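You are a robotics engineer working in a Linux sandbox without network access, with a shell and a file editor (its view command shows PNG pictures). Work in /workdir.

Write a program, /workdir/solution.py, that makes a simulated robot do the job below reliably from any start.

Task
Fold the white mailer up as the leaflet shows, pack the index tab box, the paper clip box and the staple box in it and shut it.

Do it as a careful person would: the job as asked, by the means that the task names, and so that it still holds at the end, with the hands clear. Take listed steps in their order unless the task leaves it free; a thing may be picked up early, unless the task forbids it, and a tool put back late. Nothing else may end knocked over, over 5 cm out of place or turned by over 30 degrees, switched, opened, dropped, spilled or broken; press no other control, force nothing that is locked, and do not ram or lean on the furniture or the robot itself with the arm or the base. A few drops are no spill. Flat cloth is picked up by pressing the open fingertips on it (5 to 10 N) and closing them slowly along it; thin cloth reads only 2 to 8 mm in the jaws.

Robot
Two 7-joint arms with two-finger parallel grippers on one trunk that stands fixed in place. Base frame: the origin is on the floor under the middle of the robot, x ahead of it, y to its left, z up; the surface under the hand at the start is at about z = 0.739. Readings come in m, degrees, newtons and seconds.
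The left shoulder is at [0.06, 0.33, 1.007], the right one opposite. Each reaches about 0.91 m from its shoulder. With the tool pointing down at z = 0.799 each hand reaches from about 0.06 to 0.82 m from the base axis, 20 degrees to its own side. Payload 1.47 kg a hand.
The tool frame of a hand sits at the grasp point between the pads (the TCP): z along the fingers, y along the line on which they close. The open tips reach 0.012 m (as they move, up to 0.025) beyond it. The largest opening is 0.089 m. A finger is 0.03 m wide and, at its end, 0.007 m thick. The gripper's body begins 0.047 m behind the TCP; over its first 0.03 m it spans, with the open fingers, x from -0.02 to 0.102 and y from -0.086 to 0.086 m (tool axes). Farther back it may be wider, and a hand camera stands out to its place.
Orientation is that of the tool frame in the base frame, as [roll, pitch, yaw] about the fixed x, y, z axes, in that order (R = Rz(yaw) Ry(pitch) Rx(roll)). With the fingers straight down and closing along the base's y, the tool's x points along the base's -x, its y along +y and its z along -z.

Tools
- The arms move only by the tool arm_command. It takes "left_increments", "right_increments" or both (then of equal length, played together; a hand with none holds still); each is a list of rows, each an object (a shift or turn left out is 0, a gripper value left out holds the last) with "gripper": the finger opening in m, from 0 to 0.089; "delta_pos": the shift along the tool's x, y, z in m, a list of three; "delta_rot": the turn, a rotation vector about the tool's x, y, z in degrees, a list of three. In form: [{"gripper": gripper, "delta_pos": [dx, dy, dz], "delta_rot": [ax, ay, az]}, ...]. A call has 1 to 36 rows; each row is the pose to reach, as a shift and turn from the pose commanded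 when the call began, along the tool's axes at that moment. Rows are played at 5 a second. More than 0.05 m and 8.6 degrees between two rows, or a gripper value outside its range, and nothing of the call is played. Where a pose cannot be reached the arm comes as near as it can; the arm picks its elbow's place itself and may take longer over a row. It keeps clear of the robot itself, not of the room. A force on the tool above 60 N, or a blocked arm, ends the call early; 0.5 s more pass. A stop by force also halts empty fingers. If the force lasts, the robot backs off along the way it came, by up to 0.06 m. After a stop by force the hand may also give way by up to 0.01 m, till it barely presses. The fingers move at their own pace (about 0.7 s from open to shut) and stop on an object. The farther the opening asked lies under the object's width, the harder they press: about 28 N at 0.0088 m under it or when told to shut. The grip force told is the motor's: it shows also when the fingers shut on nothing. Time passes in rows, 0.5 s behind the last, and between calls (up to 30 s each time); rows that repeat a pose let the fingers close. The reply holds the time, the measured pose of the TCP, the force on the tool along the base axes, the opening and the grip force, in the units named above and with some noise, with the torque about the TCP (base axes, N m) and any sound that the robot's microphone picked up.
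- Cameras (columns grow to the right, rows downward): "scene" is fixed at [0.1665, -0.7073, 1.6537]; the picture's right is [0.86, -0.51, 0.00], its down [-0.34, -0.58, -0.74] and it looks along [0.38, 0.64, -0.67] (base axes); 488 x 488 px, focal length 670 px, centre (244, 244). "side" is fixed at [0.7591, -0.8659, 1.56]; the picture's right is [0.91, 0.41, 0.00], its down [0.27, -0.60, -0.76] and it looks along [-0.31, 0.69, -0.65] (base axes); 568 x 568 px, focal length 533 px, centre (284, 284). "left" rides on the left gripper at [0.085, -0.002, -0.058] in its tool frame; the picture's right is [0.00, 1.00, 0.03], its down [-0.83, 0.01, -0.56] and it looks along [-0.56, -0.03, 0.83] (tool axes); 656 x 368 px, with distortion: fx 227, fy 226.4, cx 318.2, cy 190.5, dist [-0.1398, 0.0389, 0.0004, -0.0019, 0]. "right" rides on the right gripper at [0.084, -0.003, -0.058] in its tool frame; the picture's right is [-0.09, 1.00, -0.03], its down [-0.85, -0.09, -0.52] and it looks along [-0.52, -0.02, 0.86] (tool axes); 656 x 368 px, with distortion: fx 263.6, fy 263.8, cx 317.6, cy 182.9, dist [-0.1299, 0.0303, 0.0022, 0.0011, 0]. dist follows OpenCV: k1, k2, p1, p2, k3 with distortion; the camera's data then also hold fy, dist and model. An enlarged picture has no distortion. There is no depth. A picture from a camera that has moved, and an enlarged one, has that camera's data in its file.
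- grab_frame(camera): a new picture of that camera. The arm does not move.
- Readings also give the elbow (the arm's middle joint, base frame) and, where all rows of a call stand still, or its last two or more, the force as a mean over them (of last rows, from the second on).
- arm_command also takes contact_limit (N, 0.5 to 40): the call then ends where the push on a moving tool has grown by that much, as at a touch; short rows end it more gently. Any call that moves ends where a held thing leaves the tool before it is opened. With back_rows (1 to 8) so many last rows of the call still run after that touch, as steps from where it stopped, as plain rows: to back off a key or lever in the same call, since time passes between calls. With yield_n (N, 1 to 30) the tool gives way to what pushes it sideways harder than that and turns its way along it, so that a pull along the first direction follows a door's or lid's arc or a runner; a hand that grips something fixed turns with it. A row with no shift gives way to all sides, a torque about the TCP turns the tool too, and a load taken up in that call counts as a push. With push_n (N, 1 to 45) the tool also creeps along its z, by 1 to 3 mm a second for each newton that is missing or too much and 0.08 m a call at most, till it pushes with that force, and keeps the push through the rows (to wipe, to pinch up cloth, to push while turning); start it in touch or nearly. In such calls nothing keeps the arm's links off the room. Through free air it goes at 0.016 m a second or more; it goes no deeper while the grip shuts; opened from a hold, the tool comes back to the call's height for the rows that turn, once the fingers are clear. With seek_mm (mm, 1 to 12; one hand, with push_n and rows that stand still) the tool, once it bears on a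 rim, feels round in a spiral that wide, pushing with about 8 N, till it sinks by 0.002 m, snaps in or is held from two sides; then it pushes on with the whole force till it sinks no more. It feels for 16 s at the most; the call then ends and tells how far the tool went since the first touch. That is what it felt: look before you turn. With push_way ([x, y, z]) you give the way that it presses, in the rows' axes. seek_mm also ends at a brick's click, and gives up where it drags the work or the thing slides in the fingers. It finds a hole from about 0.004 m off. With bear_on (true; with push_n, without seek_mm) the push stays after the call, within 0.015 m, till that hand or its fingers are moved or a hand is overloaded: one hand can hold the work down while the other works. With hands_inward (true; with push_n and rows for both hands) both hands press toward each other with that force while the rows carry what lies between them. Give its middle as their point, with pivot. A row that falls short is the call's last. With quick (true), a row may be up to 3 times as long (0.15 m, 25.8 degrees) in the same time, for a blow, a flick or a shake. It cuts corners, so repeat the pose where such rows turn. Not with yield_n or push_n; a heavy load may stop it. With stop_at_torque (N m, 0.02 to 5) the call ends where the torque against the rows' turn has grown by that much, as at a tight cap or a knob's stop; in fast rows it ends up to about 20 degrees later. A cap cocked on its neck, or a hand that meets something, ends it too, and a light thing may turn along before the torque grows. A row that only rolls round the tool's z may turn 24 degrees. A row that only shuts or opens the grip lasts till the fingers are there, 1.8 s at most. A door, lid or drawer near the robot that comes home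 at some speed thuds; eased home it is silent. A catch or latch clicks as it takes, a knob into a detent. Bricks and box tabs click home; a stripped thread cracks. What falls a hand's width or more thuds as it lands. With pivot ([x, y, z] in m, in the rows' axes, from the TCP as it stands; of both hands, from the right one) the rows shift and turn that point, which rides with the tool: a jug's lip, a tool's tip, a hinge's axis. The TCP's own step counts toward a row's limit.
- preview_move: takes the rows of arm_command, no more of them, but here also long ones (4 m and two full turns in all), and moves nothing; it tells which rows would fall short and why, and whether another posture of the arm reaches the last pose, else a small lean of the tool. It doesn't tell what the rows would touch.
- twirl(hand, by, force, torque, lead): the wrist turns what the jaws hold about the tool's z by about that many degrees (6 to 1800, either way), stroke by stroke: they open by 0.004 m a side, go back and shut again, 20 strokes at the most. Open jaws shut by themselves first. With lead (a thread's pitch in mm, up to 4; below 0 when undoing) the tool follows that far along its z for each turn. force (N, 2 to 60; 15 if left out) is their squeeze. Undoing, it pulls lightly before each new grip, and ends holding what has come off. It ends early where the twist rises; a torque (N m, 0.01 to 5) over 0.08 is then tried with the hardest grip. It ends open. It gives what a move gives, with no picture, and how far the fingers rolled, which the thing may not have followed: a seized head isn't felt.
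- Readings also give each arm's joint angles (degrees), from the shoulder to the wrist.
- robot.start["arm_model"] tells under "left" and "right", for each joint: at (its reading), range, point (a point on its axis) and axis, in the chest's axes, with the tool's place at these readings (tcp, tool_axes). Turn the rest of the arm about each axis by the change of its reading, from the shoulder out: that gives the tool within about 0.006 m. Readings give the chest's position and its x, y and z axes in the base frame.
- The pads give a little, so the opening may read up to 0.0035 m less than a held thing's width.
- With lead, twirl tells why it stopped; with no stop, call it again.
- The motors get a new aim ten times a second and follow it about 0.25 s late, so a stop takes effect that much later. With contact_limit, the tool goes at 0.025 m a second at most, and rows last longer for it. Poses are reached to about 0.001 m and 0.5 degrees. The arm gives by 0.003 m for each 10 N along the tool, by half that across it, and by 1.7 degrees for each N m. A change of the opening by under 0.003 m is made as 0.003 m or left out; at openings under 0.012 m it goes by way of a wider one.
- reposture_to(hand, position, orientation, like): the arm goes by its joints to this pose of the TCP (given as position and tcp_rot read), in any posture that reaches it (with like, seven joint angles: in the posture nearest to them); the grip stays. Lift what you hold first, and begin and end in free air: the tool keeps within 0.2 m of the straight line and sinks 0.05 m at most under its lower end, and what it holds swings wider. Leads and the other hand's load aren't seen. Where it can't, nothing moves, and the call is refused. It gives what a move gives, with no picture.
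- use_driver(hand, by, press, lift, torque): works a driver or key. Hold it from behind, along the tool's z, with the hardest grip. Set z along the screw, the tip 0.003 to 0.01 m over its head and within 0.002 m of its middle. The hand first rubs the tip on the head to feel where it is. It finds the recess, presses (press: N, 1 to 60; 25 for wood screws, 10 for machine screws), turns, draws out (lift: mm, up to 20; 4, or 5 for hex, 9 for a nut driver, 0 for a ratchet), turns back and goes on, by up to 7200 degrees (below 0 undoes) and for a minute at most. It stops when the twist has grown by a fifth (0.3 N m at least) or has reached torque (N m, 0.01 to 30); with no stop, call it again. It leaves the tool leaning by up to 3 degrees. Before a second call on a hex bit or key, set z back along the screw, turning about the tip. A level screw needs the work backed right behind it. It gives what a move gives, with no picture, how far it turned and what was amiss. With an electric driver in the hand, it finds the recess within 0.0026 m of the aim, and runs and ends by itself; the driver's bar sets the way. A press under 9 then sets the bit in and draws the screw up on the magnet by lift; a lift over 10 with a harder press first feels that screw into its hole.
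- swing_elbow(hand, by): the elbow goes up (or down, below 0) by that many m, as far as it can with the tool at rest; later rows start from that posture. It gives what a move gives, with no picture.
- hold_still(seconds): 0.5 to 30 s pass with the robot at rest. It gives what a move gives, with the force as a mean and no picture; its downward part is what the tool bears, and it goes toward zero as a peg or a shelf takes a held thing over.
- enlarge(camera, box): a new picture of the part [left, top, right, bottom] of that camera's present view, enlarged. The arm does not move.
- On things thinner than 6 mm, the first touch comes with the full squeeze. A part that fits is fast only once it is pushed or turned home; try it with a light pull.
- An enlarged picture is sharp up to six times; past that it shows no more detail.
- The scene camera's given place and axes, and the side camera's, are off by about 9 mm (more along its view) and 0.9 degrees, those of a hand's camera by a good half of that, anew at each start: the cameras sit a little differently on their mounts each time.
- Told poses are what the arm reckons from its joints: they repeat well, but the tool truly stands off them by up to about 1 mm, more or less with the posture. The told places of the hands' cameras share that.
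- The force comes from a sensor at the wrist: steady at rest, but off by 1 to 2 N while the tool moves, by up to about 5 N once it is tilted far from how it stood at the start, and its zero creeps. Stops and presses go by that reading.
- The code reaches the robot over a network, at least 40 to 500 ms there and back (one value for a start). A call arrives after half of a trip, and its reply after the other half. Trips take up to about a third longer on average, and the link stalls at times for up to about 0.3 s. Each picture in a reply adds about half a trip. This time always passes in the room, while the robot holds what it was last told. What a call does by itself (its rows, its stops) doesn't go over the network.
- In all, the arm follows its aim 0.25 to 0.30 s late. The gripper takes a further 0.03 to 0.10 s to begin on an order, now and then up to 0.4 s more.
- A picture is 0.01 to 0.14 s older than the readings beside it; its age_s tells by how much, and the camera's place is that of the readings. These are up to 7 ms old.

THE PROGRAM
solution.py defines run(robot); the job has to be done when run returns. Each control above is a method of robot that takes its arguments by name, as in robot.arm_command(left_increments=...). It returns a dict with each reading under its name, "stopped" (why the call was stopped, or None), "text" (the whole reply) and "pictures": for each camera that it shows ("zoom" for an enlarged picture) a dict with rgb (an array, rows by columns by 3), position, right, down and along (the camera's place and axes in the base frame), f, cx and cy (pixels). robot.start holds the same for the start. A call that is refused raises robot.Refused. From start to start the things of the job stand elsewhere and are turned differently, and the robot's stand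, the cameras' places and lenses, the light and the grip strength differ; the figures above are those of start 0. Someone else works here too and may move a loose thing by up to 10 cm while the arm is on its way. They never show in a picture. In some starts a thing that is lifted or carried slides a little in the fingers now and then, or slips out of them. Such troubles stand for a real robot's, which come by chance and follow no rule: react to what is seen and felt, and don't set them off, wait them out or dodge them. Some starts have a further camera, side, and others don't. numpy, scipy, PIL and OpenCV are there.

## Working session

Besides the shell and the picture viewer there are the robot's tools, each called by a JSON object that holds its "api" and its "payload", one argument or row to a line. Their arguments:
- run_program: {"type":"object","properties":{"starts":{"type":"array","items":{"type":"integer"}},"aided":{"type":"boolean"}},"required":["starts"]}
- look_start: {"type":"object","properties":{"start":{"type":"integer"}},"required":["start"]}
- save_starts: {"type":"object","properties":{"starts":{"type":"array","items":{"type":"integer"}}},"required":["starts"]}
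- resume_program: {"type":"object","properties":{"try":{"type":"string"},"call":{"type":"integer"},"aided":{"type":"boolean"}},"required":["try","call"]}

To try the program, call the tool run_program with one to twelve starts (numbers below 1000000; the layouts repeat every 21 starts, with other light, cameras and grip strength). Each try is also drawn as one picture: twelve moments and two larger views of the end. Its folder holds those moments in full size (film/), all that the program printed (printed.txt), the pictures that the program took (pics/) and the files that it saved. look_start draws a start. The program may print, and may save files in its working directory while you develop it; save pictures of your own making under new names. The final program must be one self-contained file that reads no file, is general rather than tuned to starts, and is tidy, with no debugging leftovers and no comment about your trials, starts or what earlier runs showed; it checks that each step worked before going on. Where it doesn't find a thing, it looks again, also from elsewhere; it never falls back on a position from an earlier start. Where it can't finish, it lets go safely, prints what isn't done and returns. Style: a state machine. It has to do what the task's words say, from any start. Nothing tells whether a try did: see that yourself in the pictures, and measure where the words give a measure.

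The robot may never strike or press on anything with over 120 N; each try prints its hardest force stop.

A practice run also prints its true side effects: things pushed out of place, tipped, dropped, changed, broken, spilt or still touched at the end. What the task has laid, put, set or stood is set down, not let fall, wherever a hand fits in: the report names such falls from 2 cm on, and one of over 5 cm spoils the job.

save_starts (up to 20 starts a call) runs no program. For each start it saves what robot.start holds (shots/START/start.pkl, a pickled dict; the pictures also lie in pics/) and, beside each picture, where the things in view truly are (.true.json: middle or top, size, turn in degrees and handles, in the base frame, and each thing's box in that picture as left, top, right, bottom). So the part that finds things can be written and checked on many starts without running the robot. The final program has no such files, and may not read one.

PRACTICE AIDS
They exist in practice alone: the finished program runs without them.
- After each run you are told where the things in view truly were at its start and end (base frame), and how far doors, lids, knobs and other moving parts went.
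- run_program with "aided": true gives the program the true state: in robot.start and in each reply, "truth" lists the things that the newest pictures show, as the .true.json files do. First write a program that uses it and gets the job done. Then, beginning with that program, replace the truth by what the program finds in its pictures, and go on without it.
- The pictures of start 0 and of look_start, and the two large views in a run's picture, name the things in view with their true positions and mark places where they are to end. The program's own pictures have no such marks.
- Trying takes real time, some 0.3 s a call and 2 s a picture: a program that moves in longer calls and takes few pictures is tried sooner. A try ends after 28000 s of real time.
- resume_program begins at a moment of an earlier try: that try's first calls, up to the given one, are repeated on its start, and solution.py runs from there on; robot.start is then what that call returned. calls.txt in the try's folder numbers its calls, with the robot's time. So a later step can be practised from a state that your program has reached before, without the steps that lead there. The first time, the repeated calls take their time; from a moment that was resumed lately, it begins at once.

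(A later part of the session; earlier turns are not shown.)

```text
truly, at the start (base frame, m): white mailer middle [0.546, -0.181, 0.748], turned 82.0 degrees; index tab box middle [0.637, 0.094, 0.754], turned -111.0 degrees; white mailer inside top [0.543, -0.18, 0.749], turned 82.0 degrees; paper clip box middle [0.684, -0.465, 0.756], turned -133.0 degrees; staple box middle [0.59, -0.49, 0.755], turned 149.0 degrees; white mailer right back ear middle [0.478, -0.056, 0.748], turned to 0.0 degrees (shut 90.0, open 0.0); white mailer right inner wall middle [0.574, 0.015, 0.748], turned to 0.0 degrees (shut 90.0, open 0.0); white mailer right lid wing middle [0.391, -0.052, 0.748], turned to 0.0 degrees (shut 90.0, open 0.0); white mailer right wall top middle [0.569, -0.02, 0.748], turned to 0.0 degrees (shut 90.0, open 0.0); white mailer right outer wall middle [0.564, -0.056, 0.748], turned to -0.0 degrees (shut 90.0, open 0.0); white mailer left inner wall middle [0.519, -0.376, 0.748], turned to 0.0 degrees (shut 90.0, open 0.0); white mailer left wall top middle [0.524, -0.341, 0.748], turned to 0.0 degrees (shut 90.0, open 0.0); white mailer left outer wall middle [0.529, -0.305, 0.748], turned to -0.0 degrees (shut 90.0, open 0.0); white mailer back wall middle [0.461, -0.169, 0.748], turned to -0.0 degrees (shut 90.0, open 0.0); white mailer lid middle [0.377, -0.157, 0.748], turned to -0.0 degrees (shut 90.0, open 0.0); white mailer left back ear middle [0.446, -0.281, 0.748], turned to 0.0 degrees (shut 90.0, open 0.0)
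truly, at the end (base frame, m): white mailer middle [0.432, 0.001, 0.748], turned 90.0 degrees; index tab box middle [0.43, 0.0, 0.757], turned 0.0 degrees; white mailer inside top [0.428, 0.001, 0.749], turned 90.0 degrees; paper clip box middle [0.425, -0.001, 0.774], turned 180.0 degrees; staple box middle [0.424, 0.0, 0.791], turned 179.0 degrees; white mailer right wall top middle [0.432, 0.091, 0.813], turned to 93.0 degrees (shut 90.0, open 0.0); white mailer left wall top middle [0.432, -0.09, 0.813], turned to 93.8 degrees (shut 90.0, open 0.0); white mailer right front ear middle [0.463, 0.091, 0.779], turned to 89.5 degrees (shut 90.0, open 0.0); white mailer right outer wall middle [0.432, 0.094, 0.781], turned to 89.6 degrees (shut 90.0, open 0.0); white mailer left front ear middle [0.462, -0.09, 0.779], turned to 89.6 degrees (shut 90.0, open 0.0); white mailer right inner wall middle [0.432, 0.087, 0.781], turned to 86.4 degrees (shut 90.0, open 0.0); white mailer right lid wing middle [0.431, 0.083, 0.787], turned to 89.1 degrees (shut 90.0, open 0.0); white mailer left outer wall middle [0.432, -0.093, 0.781], turned to 89.6 degrees (shut 90.0, open 0.0); white mailer left inner wall middle [0.432, -0.086, 0.781], turned to 85.6 degrees (shut 90.0, open 0.0); white mailer left lid wing middle [0.43, -0.082, 0.787], turned to 89.1 degrees (shut 90.0, open 0.0); white mailer right back ear middle [0.403, 0.091, 0.779], turned to 89.5 degrees (shut 90.0, open 0.0)
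truly, parts that move: white mailer right back ear turns from 90 (shut) to 0 (open) degrees: 0 at the start, -17.8 to 172 on the way, 89.5 at the end; white mailer right inner wall turns from 90 (shut) to 0 (open) degrees: 0 at the start, 0 to 109.7 on the way, 86.4 at the end; white mailer right lid wing turns from 90 (shut) to 0 (open) degrees: 0 at the start, 0 to 96.7 on the way, 89.1 at the end; white mailer right wall top turns from 90 (shut) to 0 (open) degrees: 0 at the start, 0 to 98 on the way, 93 at the end; white mailer right outer wall turns from 90 (shut) to 0 (open) degrees: -0 at the start, -0.1 to 90.5 on the way, 89.6 at the end; white mailer left inner wall turns from 90 (shut) to 0 (open) degrees: 0 at the start, 0 to 107.5 on the way, 85.6 at the end; white mailer left wall top turns from 90 (shut) to 0 (open) degrees: 0 at the start, 0 to 98.5 on the way, 93.8 at the end; white mailer left outer wall turns from 90 (shut) to 0 (open) degrees: -0 at the start, -0.4 to 90.4 on the way, 89.6 at the end
Could not lift the back wall: it has slipped off the finger.
The mailer is folded, packed and shut.

start 366: the program ran to its end; ended at 898 s after 608 calls; force stops 0; side effects: none; picture: runs/139_start366/film.png
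truly, at the start (base frame, m): white mailer middle [0.578, -0.143, 0.743], turned 47.0 degrees; index tab box middle [0.784, -0.352, 0.749], turned -36.0 degrees; white mailer inside top [0.575, -0.141, 0.744], turned 47.0 degrees; paper clip box middle [0.814, -0.194, 0.75], turned 1.0 degrees; staple box middle [0.688, 0.257, 0.749], turned 69.0 degrees; white mailer right lid wing middle [0.525, 0.051, 0.743], turned to 0.0 degrees (shut 90.0, open 0.0); white mailer left inner wall middle [0.443, -0.287, 0.743], turned to 0.0 degrees (shut 90.0, open 0.0); white mailer right back ear middle [0.594, -0.002, 0.743], turned to 0.0 degrees (shut 90.0, open 0.0); white mailer left wall top middle [0.467, -0.261, 0.743], turned to 0.0 degrees (shut 90.0, open 0.0); white mailer lid middle [0.453, -0.026, 0.743], turned to -0.0 degrees (shut 90.0, open 0.0); white mailer tuck flap middle [0.394, 0.03, 0.743], turned to -0.0 degrees (shut 90.0, open 0.0); white mailer left outer wall middle [0.492, -0.235, 0.743], turned to -0.0 degrees (shut 90.0, open 0.0); white mailer left front ear middle [0.562, -0.285, 0.743], turned to -0.0 degrees (shut 90.0, open 0.0); white mailer back wall middle [0.515, -0.084, 0.743], turned to -0.0 degrees (shut 90.0, open 0.0); white mailer left back ear middle [0.438, -0.168, 0.743], turned to 0.0 degrees (shut 90.0, open 0.0); white mailer right outer wall middle [0.664, -0.052, 0.743], turned to -0.0 degrees (shut 90.0, open 0.0)
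truly, at the end (base frame, m): white mailer middle [0.434, -0.001, 0.743], turned 89.0 degrees; index tab box middle [0.426, 0.0, 0.752], turned 179.0 degrees; white mailer inside top [0.43, -0.001, 0.744], turned 89.0 degrees; paper clip box middle [0.425, 0.0, 0.77], turned -1.0 degrees; staple box middle [0.426, -0.001, 0.787], turned -1.0 degrees; white mailer left wall top middle [0.433, -0.092, 0.807], turned to 93.8 degrees (shut 90.0, open 0.0); white mailer right wall top middle [0.435, 0.089, 0.807], turned to 92.9 degrees (shut 90.0, open 0.0); white mailer left front ear middle [0.464, -0.092, 0.774], turned to 89.5 degrees (shut 90.0, open 0.0); white mailer right front ear middle [0.466, 0.088, 0.774], turned to 89.5 degrees (shut 90.0, open 0.0); white mailer left outer wall middle [0.433, -0.095, 0.775], turned to 89.6 degrees (shut 90.0, open 0.0); white mailer right outer wall middle [0.435, 0.092, 0.775], turned to 89.6 degrees (shut 90.0, open 0.0); white mailer left inner wall middle [0.433, -0.088, 0.775], turned to 85.7 degrees (shut 90.0, open 0.0); white mailer left lid wing middle [0.432, -0.084, 0.781], turned to 89.0 degrees (shut 90.0, open 0.0); white mailer right inner wall middle [0.435, 0.085, 0.775], turned to 86.4 degrees (shut 90.0, open 0.0); white mailer right lid wing middle [0.434, 0.081, 0.781], turned to 89.1 degrees (shut 90.0, open 0.0); white mailer left back ear middle [0.404, -0.091, 0.773], turned to 89.5 degrees (shut 90.0, open 0.0)
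truly, parts that move: white mailer right lid wing turns from 90 (shut) to 0 (open) degrees: 0 at the start, 0 to 96.9 on the way, 89.1 at the end; white mailer left inner wall turns from 90 (shut) to 0 (open) degrees: 0 at the start, 0 to 107.6 on the way, 85.7 at the end; white mailer right back ear turns from 90 (shut) to 0 (open) degrees: 0 at the start, -18.5 to 154.7 on the way, 89.5 at the end; white mailer left wall top turns from 90 (shut) to 0 (open) degrees: 0 at the start, 0 to 99 on the way, 93.8 at the end; white mailer lid turns from 90 (shut) to 0 (open) degrees: -0 at the start, -9.5 to 91.4 on the way, 91.4 at the end; white mailer tuck flap turns from 90 (shut) to 0 (open) degrees: -0 at the start, -1.6 to 110.5 on the way, 88.2 at the end; white mailer left outer wall turns from 90 (shut) to 0 (open) degrees: -0 at the start, -1.1 to 90.4 on the way, 89.6 at the end; white mailer left front ear turns from 90 (shut) to 0 (open) degrees: -0 at the start, -15.8 to 172 on the way, 89.5 at the end
Could not lift the back wall: it has slipped off the finger.
The mailer is folded, packed and shut.

start 367: the program ran to its end; ended at 1260 s after 793 calls; force stops 0; side effects: none; picture: runs/139_start367/film.png
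truly, at the start (base frame, m): white mailer middle [0.519, 0.036, 0.746], turned 1.0 degrees; index tab box middle [0.798, -0.237, 0.753], turned -95.0 degrees; white mailer inside top [0.519, 0.04, 0.748], turned 1.0 degrees; paper clip box middle [0.622, 0.343, 0.754], turned 101.0 degrees; staple box middle [0.659, -0.111, 0.753], turned 19.0 degrees; white mailer left lid wing middle [0.408, 0.205, 0.746], turned to 0.0 degrees (shut 90.0, open 0.0); white mailer left back ear middle [0.403, 0.119, 0.746], turned to 0.0 degrees (shut 90.0, open 0.0); white mailer lid middle [0.514, 0.208, 0.746], turned to -0.0 degrees (shut 90.0, open 0.0); white mailer back wall middle [0.516, 0.123, 0.746], turned to -0.0 degrees (shut 90.0, open 0.0); white mailer tuck flap middle [0.512, 0.289, 0.746], turned to -0.0 degrees (shut 90.0, open 0.0); white mailer left outer wall middle [0.393, 0.033, 0.746], turned to -0.0 degrees (shut 90.0, open 0.0); white mailer left wall top middle [0.357, 0.032, 0.746], turned to 0.0 degrees (shut 90.0, open 0.0); white mailer left inner wall middle [0.322, 0.031, 0.746], turned to 0.0 degrees (shut 90.0, open 0.0); white mailer right lid wing middle [0.62, 0.211, 0.746], turned to 0.0 degrees (shut 90.0, open 0.0); white mailer right back ear middle [0.63, 0.124, 0.746], turned to 0.0 degrees (shut 90.0, open 0.0); white mailer left front ear middle [0.407, -0.052, 0.746], turned to -0.0 degrees (shut 90.0, open 0.0)
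truly, at the end (base frame, m): white mailer middle [0.436, 0.002, 0.746], turned 90.0 degrees; index tab box middle [0.426, 0.003, 0.756], turned 180.0 degrees; white mailer inside top [0.432, 0.002, 0.748], turned 90.0 degrees; paper clip box middle [0.427, 0.003, 0.773], turned 180.0 degrees; staple box middle [0.427, 0.002, 0.789], turned -1.0 degrees; white mailer right wall top middle [0.436, 0.093, 0.811], turned to 92.2 degrees (shut 90.0, open 0.0); white mailer left wall top middle [0.435, -0.088, 0.811], turned to 93.7 degrees (shut 90.0, open 0.0); white mailer right front ear middle [0.466, 0.092, 0.778], turned to 89.5 degrees (shut 90.0, open 0.0); white mailer left front ear middle [0.466, -0.088, 0.778], turned to 89.5 degrees (shut 90.0, open 0.0); white mailer right outer wall middle [0.436, 0.096, 0.779], turned to 89.6 degrees (shut 90.0, open 0.0); white mailer left outer wall middle [0.435, -0.091, 0.779], turned to 89.6 degrees (shut 90.0, open 0.0); white mailer right inner wall middle [0.436, 0.089, 0.779], turned to 87.1 degrees (shut 90.0, open 0.0); white mailer right lid wing middle [0.435, 0.085, 0.785], turned to 89.1 degrees (shut 90.0, open 0.0); white mailer left inner wall middle [0.435, -0.084, 0.779], turned to 85.6 degrees (shut 90.0, open 0.0); white mailer left lid wing middle [0.434, -0.08, 0.785], turned to 89.1 degrees (shut 90.0, open 0.0); white mailer right back ear middle [0.406, 0.093, 0.777], turned to 89.5 degrees (shut 90.0, open 0.0)
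truly, parts that move: white mailer left lid wing turns from 90 (shut) to 0 (open) degrees: 0 at the start, 0 to 97.1 on the way, 89.1 at the end; white mailer left back ear turns from 90 (shut) to 0 (open) degrees: 0 at the start, -18.5 to 169.7 on the way, 89.7 at the end; white mailer lid turns from 90 (shut) to 0 (open) degrees: -0 at the start, -8.3 to 91.4 on the way, 91.4 at the end; white mailer back wall turns from 90 (shut) to 0 (open) degrees: -0 at the start, -0 to 144.4 on the way, 91.2 at the end; white mailer tuck flap turns from 90 (shut) to 0 (open) degrees: -0 at the start, -1.7 to 113.2 on the way, 88.2 at the end; white mailer left outer wall turns from 90 (shut) to 0 (open) degrees: -0 at the start, -0.1 to 90.5 on the way, 89.6 at the end; white mailer left wall top turns from 90 (shut) to 0 (open) degrees: 0 at the start, 0 to 98.6 on the way, 93.7 at the end; white mailer left inner wall turns from 90 (shut) to 0 (open) degrees: 0 at the start, 0 to 106.4 on the way, 85.6 at the end
Could not lift the back wall: it has slipped off the finger.
The mailer is folded, packed and shut.

start 368: the program ran to its end; ended at 1198 s after 624 calls; force stops 0; side effects: none; picture: runs/139_start368/film.png
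truly, at the start (base frame, m): white mailer middle [0.624, 0.21, 0.739], turned 63.0 degrees; index tab box middle [0.808, 0.156, 0.745], turned 106.0 degrees; white mailer inside top [0.62, 0.212, 0.74], turned 63.0 degrees; paper clip box middle [0.517, -0.147, 0.746], turned -44.0 degrees; staple box middle [0.758, 0.005, 0.745], turned -167.0 degrees; white mailer left inner wall middle [0.533, 0.035, 0.739], turned to 0.0 degrees (shut 90.0, open 0.0); white mailer left wall top middle [0.549, 0.066, 0.739], turned to 0.0 degrees (shut 90.0, open 0.0); white mailer left outer wall middle [0.566, 0.098, 0.739], turned to -0.0 degrees (shut 90.0, open 0.0); white mailer tuck flap middle [0.4, 0.326, 0.739], turned to -0.0 degrees (shut 90.0, open 0.0); white mailer lid middle [0.472, 0.289, 0.739], turned to -0.0 degrees (shut 90.0, open 0.0); white mailer left lid wing middle [0.423, 0.195, 0.739], turned to 0.0 degrees (shut 90.0, open 0.0); white mailer left back ear middle [0.496, 0.148, 0.739], turned to 0.0 degrees (shut 90.0, open 0.0); white mailer left front ear middle [0.647, 0.069, 0.739], turned to -0.0 degrees (shut 90.0, open 0.0); white mailer back wall middle [0.547, 0.25, 0.739], turned to -0.0 degrees (shut 90.0, open 0.0); white mailer right lid wing middle [0.52, 0.383, 0.739], turned to 0.0 degrees (shut 90.0, open 0.0); white mailer right back ear middle [0.601, 0.35, 0.739], turned to 0.0 degrees (shut 90.0, open 0.0)
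truly, at the end (base frame, m): white mailer middle [0.436, -0.001, 0.739], turned 90.0 degrees; index tab box middle [0.433, -0.002, 0.748], turned -180.0 degrees; white mailer inside top [0.432, -0.002, 0.74], turned 90.0 degrees; paper clip box middle [0.43, -0.002, 0.765], turned 0.0 degrees; staple box middle [0.431, -0.001, 0.781], turned 179.0 degrees; white mailer left wall top middle [0.436, -0.092, 0.804], turned to 94.2 degrees (shut 90.0, open 0.0); white mailer right wall top middle [0.435, 0.089, 0.804], turned to 93.2 degrees (shut 90.0, open 0.0); white mailer left front ear middle [0.467, -0.091, 0.77], turned to 89.5 degrees (shut 90.0, open 0.0); white mailer right front ear middle [0.466, 0.089, 0.77], turned to 89.5 degrees (shut 90.0, open 0.0); white mailer left outer wall middle [0.436, -0.095, 0.772], turned to 89.6 degrees (shut 90.0, open 0.0); white mailer right outer wall middle [0.435, 0.092, 0.772], turned to 89.6 degrees (shut 90.0, open 0.0); white mailer left inner wall middle [0.436, -0.088, 0.771], turned to 85.2 degrees (shut 90.0, open 0.0); white mailer left lid wing middle [0.435, -0.084, 0.778], turned to 89.0 degrees (shut 90.0, open 0.0); white mailer right inner wall middle [0.435, 0.085, 0.772], turned to 86.2 degrees (shut 90.0, open 0.0); white mailer right lid wing middle [0.434, 0.081, 0.778], turned to 89.1 degrees (shut 90.0, open 0.0); white mailer left back ear middle [0.407, -0.092, 0.77], turned to 89.5 degrees (shut 90.0, open 0.0)
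truly, parts that move: white mailer left inner wall turns from 90 (shut) to 0 (open) degrees: 0 at the start, 0 to 107.3 on the way, 85.2 at the end; white mailer left wall top turns from 90 (shut) to 0 (open) degrees: 0 at the start, 0 to 99 on the way, 94.2 at the end; white mailer left outer wall turns from 90 (shut) to 0 (open) degrees: -0 at the start, -0.1 to 90.5 on the way, 89.6 at the end; white mailer tuck flap turns from 90 (shut) to 0 (open) degrees: -0 at the start, -2 to 112.8 on the way, 88.2 at the end; white mailer lid turns from 90 (shut) to 0 (open) degrees: -0 at the start, -8.3 to 91.4 on the way, 91.4 at the end; white mailer left lid wing turns from 90 (shut) to 0 (open) degrees: 0 at the start, -0.2 to 96.9 on the way, 89 at the end; white mailer left back ear turns from 90 (shut) to 0 (open) degrees: 0 at the start, -20.3 to 170.4 on the way, 89.5 at the end; white mailer left front ear turns from 90 (shut) to 0 (open) degrees: -0 at the start, -17.4 to 172 on the way, 89.5 at the end
The mailer is folded, packed and shut.
```

```bash
cd /workdir; ls runs/139_start361 runs/139_start361/film; ls runs/139_start361/pics | grep png | tail -40
```

```text
runs/139_start361:
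calls.txt
film
film.png
pics
printed.txt
solution.py

runs/139_start361/film:
00_0s.png
01_47s.png
02_80s.png
03_114s.png
04_161s.png
05_230s.png
06_289s.png
07_412s.png
08_576s.png
09_713s.png
10_834s.png
11_945s.png
418_left.png
419_right.png
425_left.png
426_right.png
442_left.png
443_right.png
450_left.png
451_right.png
455_left.png
456_right.png
462_right.png
465_right.png
498_left.png
499_right.png
507_left.png
508_right.png
515_left.png
518_left.png
540_left.png
541_right.png
549_left.png
550_right.png
558_right.png
561_right.png
589_left.png
590_right.png
598_left.png
599_right.png
608_left.png
609_right.png
617_left.png
618_right.png
629_left.png
630_right.png
634_left.png
635_right.png
640_left.png
641_right.png
648_left.png
649_right.png
```

View /workdir/runs/139_start361/film.png

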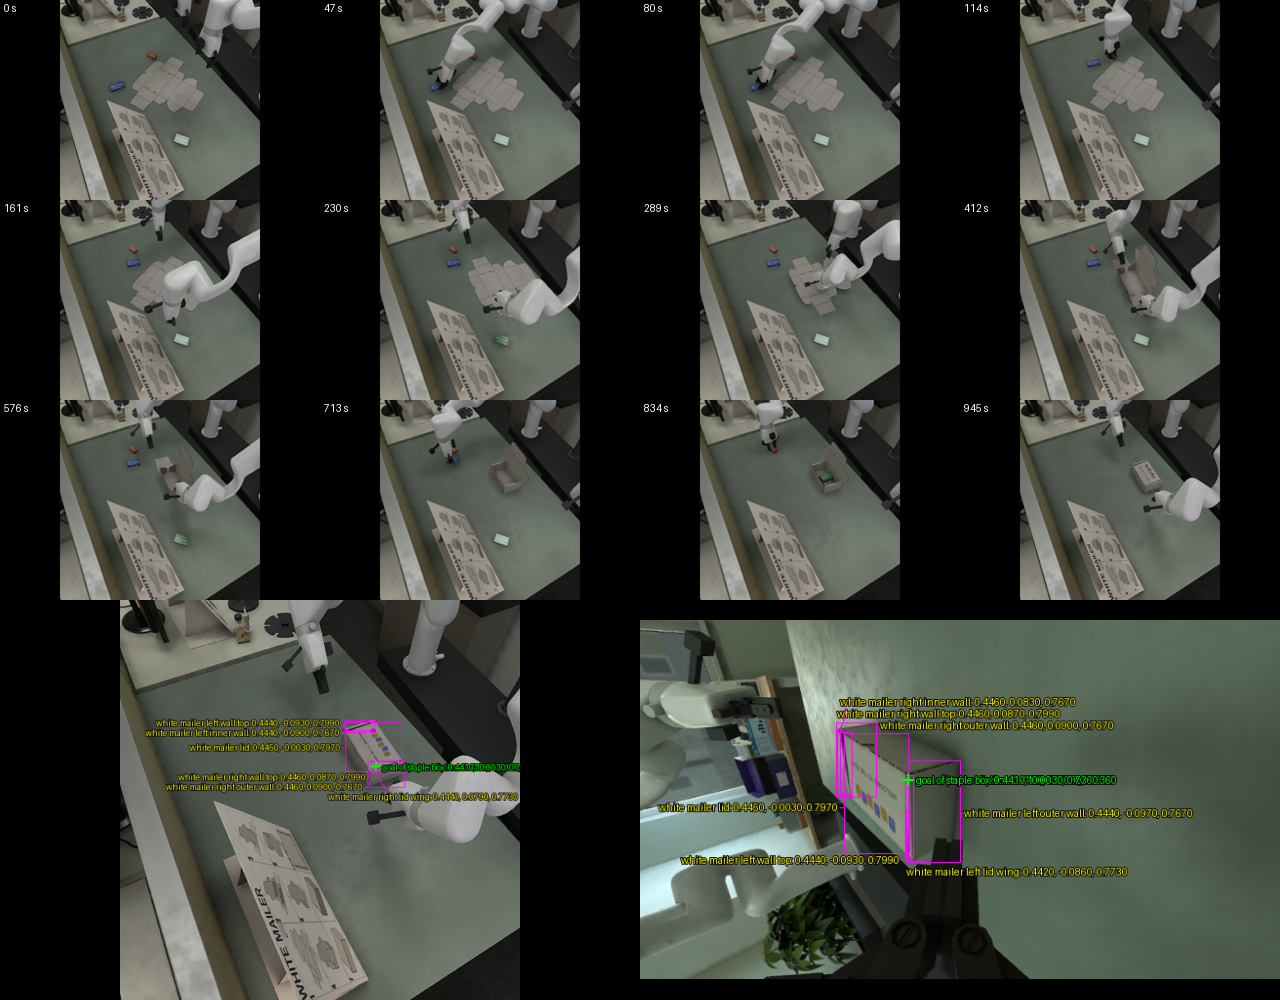

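```bash
cd /workdir && python3 -c "
from PIL import Image
import glob
fs=['599_right','609_right','598_left','608_left']
im=Image.new('RGB',(1312,736))
for i,f in enumerate(fs): im.paste(Image.open('runs/139_start361/pics/%s.png'%f),(656*(i%2),368*(i//2)))
im.save('/tmp/chk361.png')"
```

```text
(no output)
```

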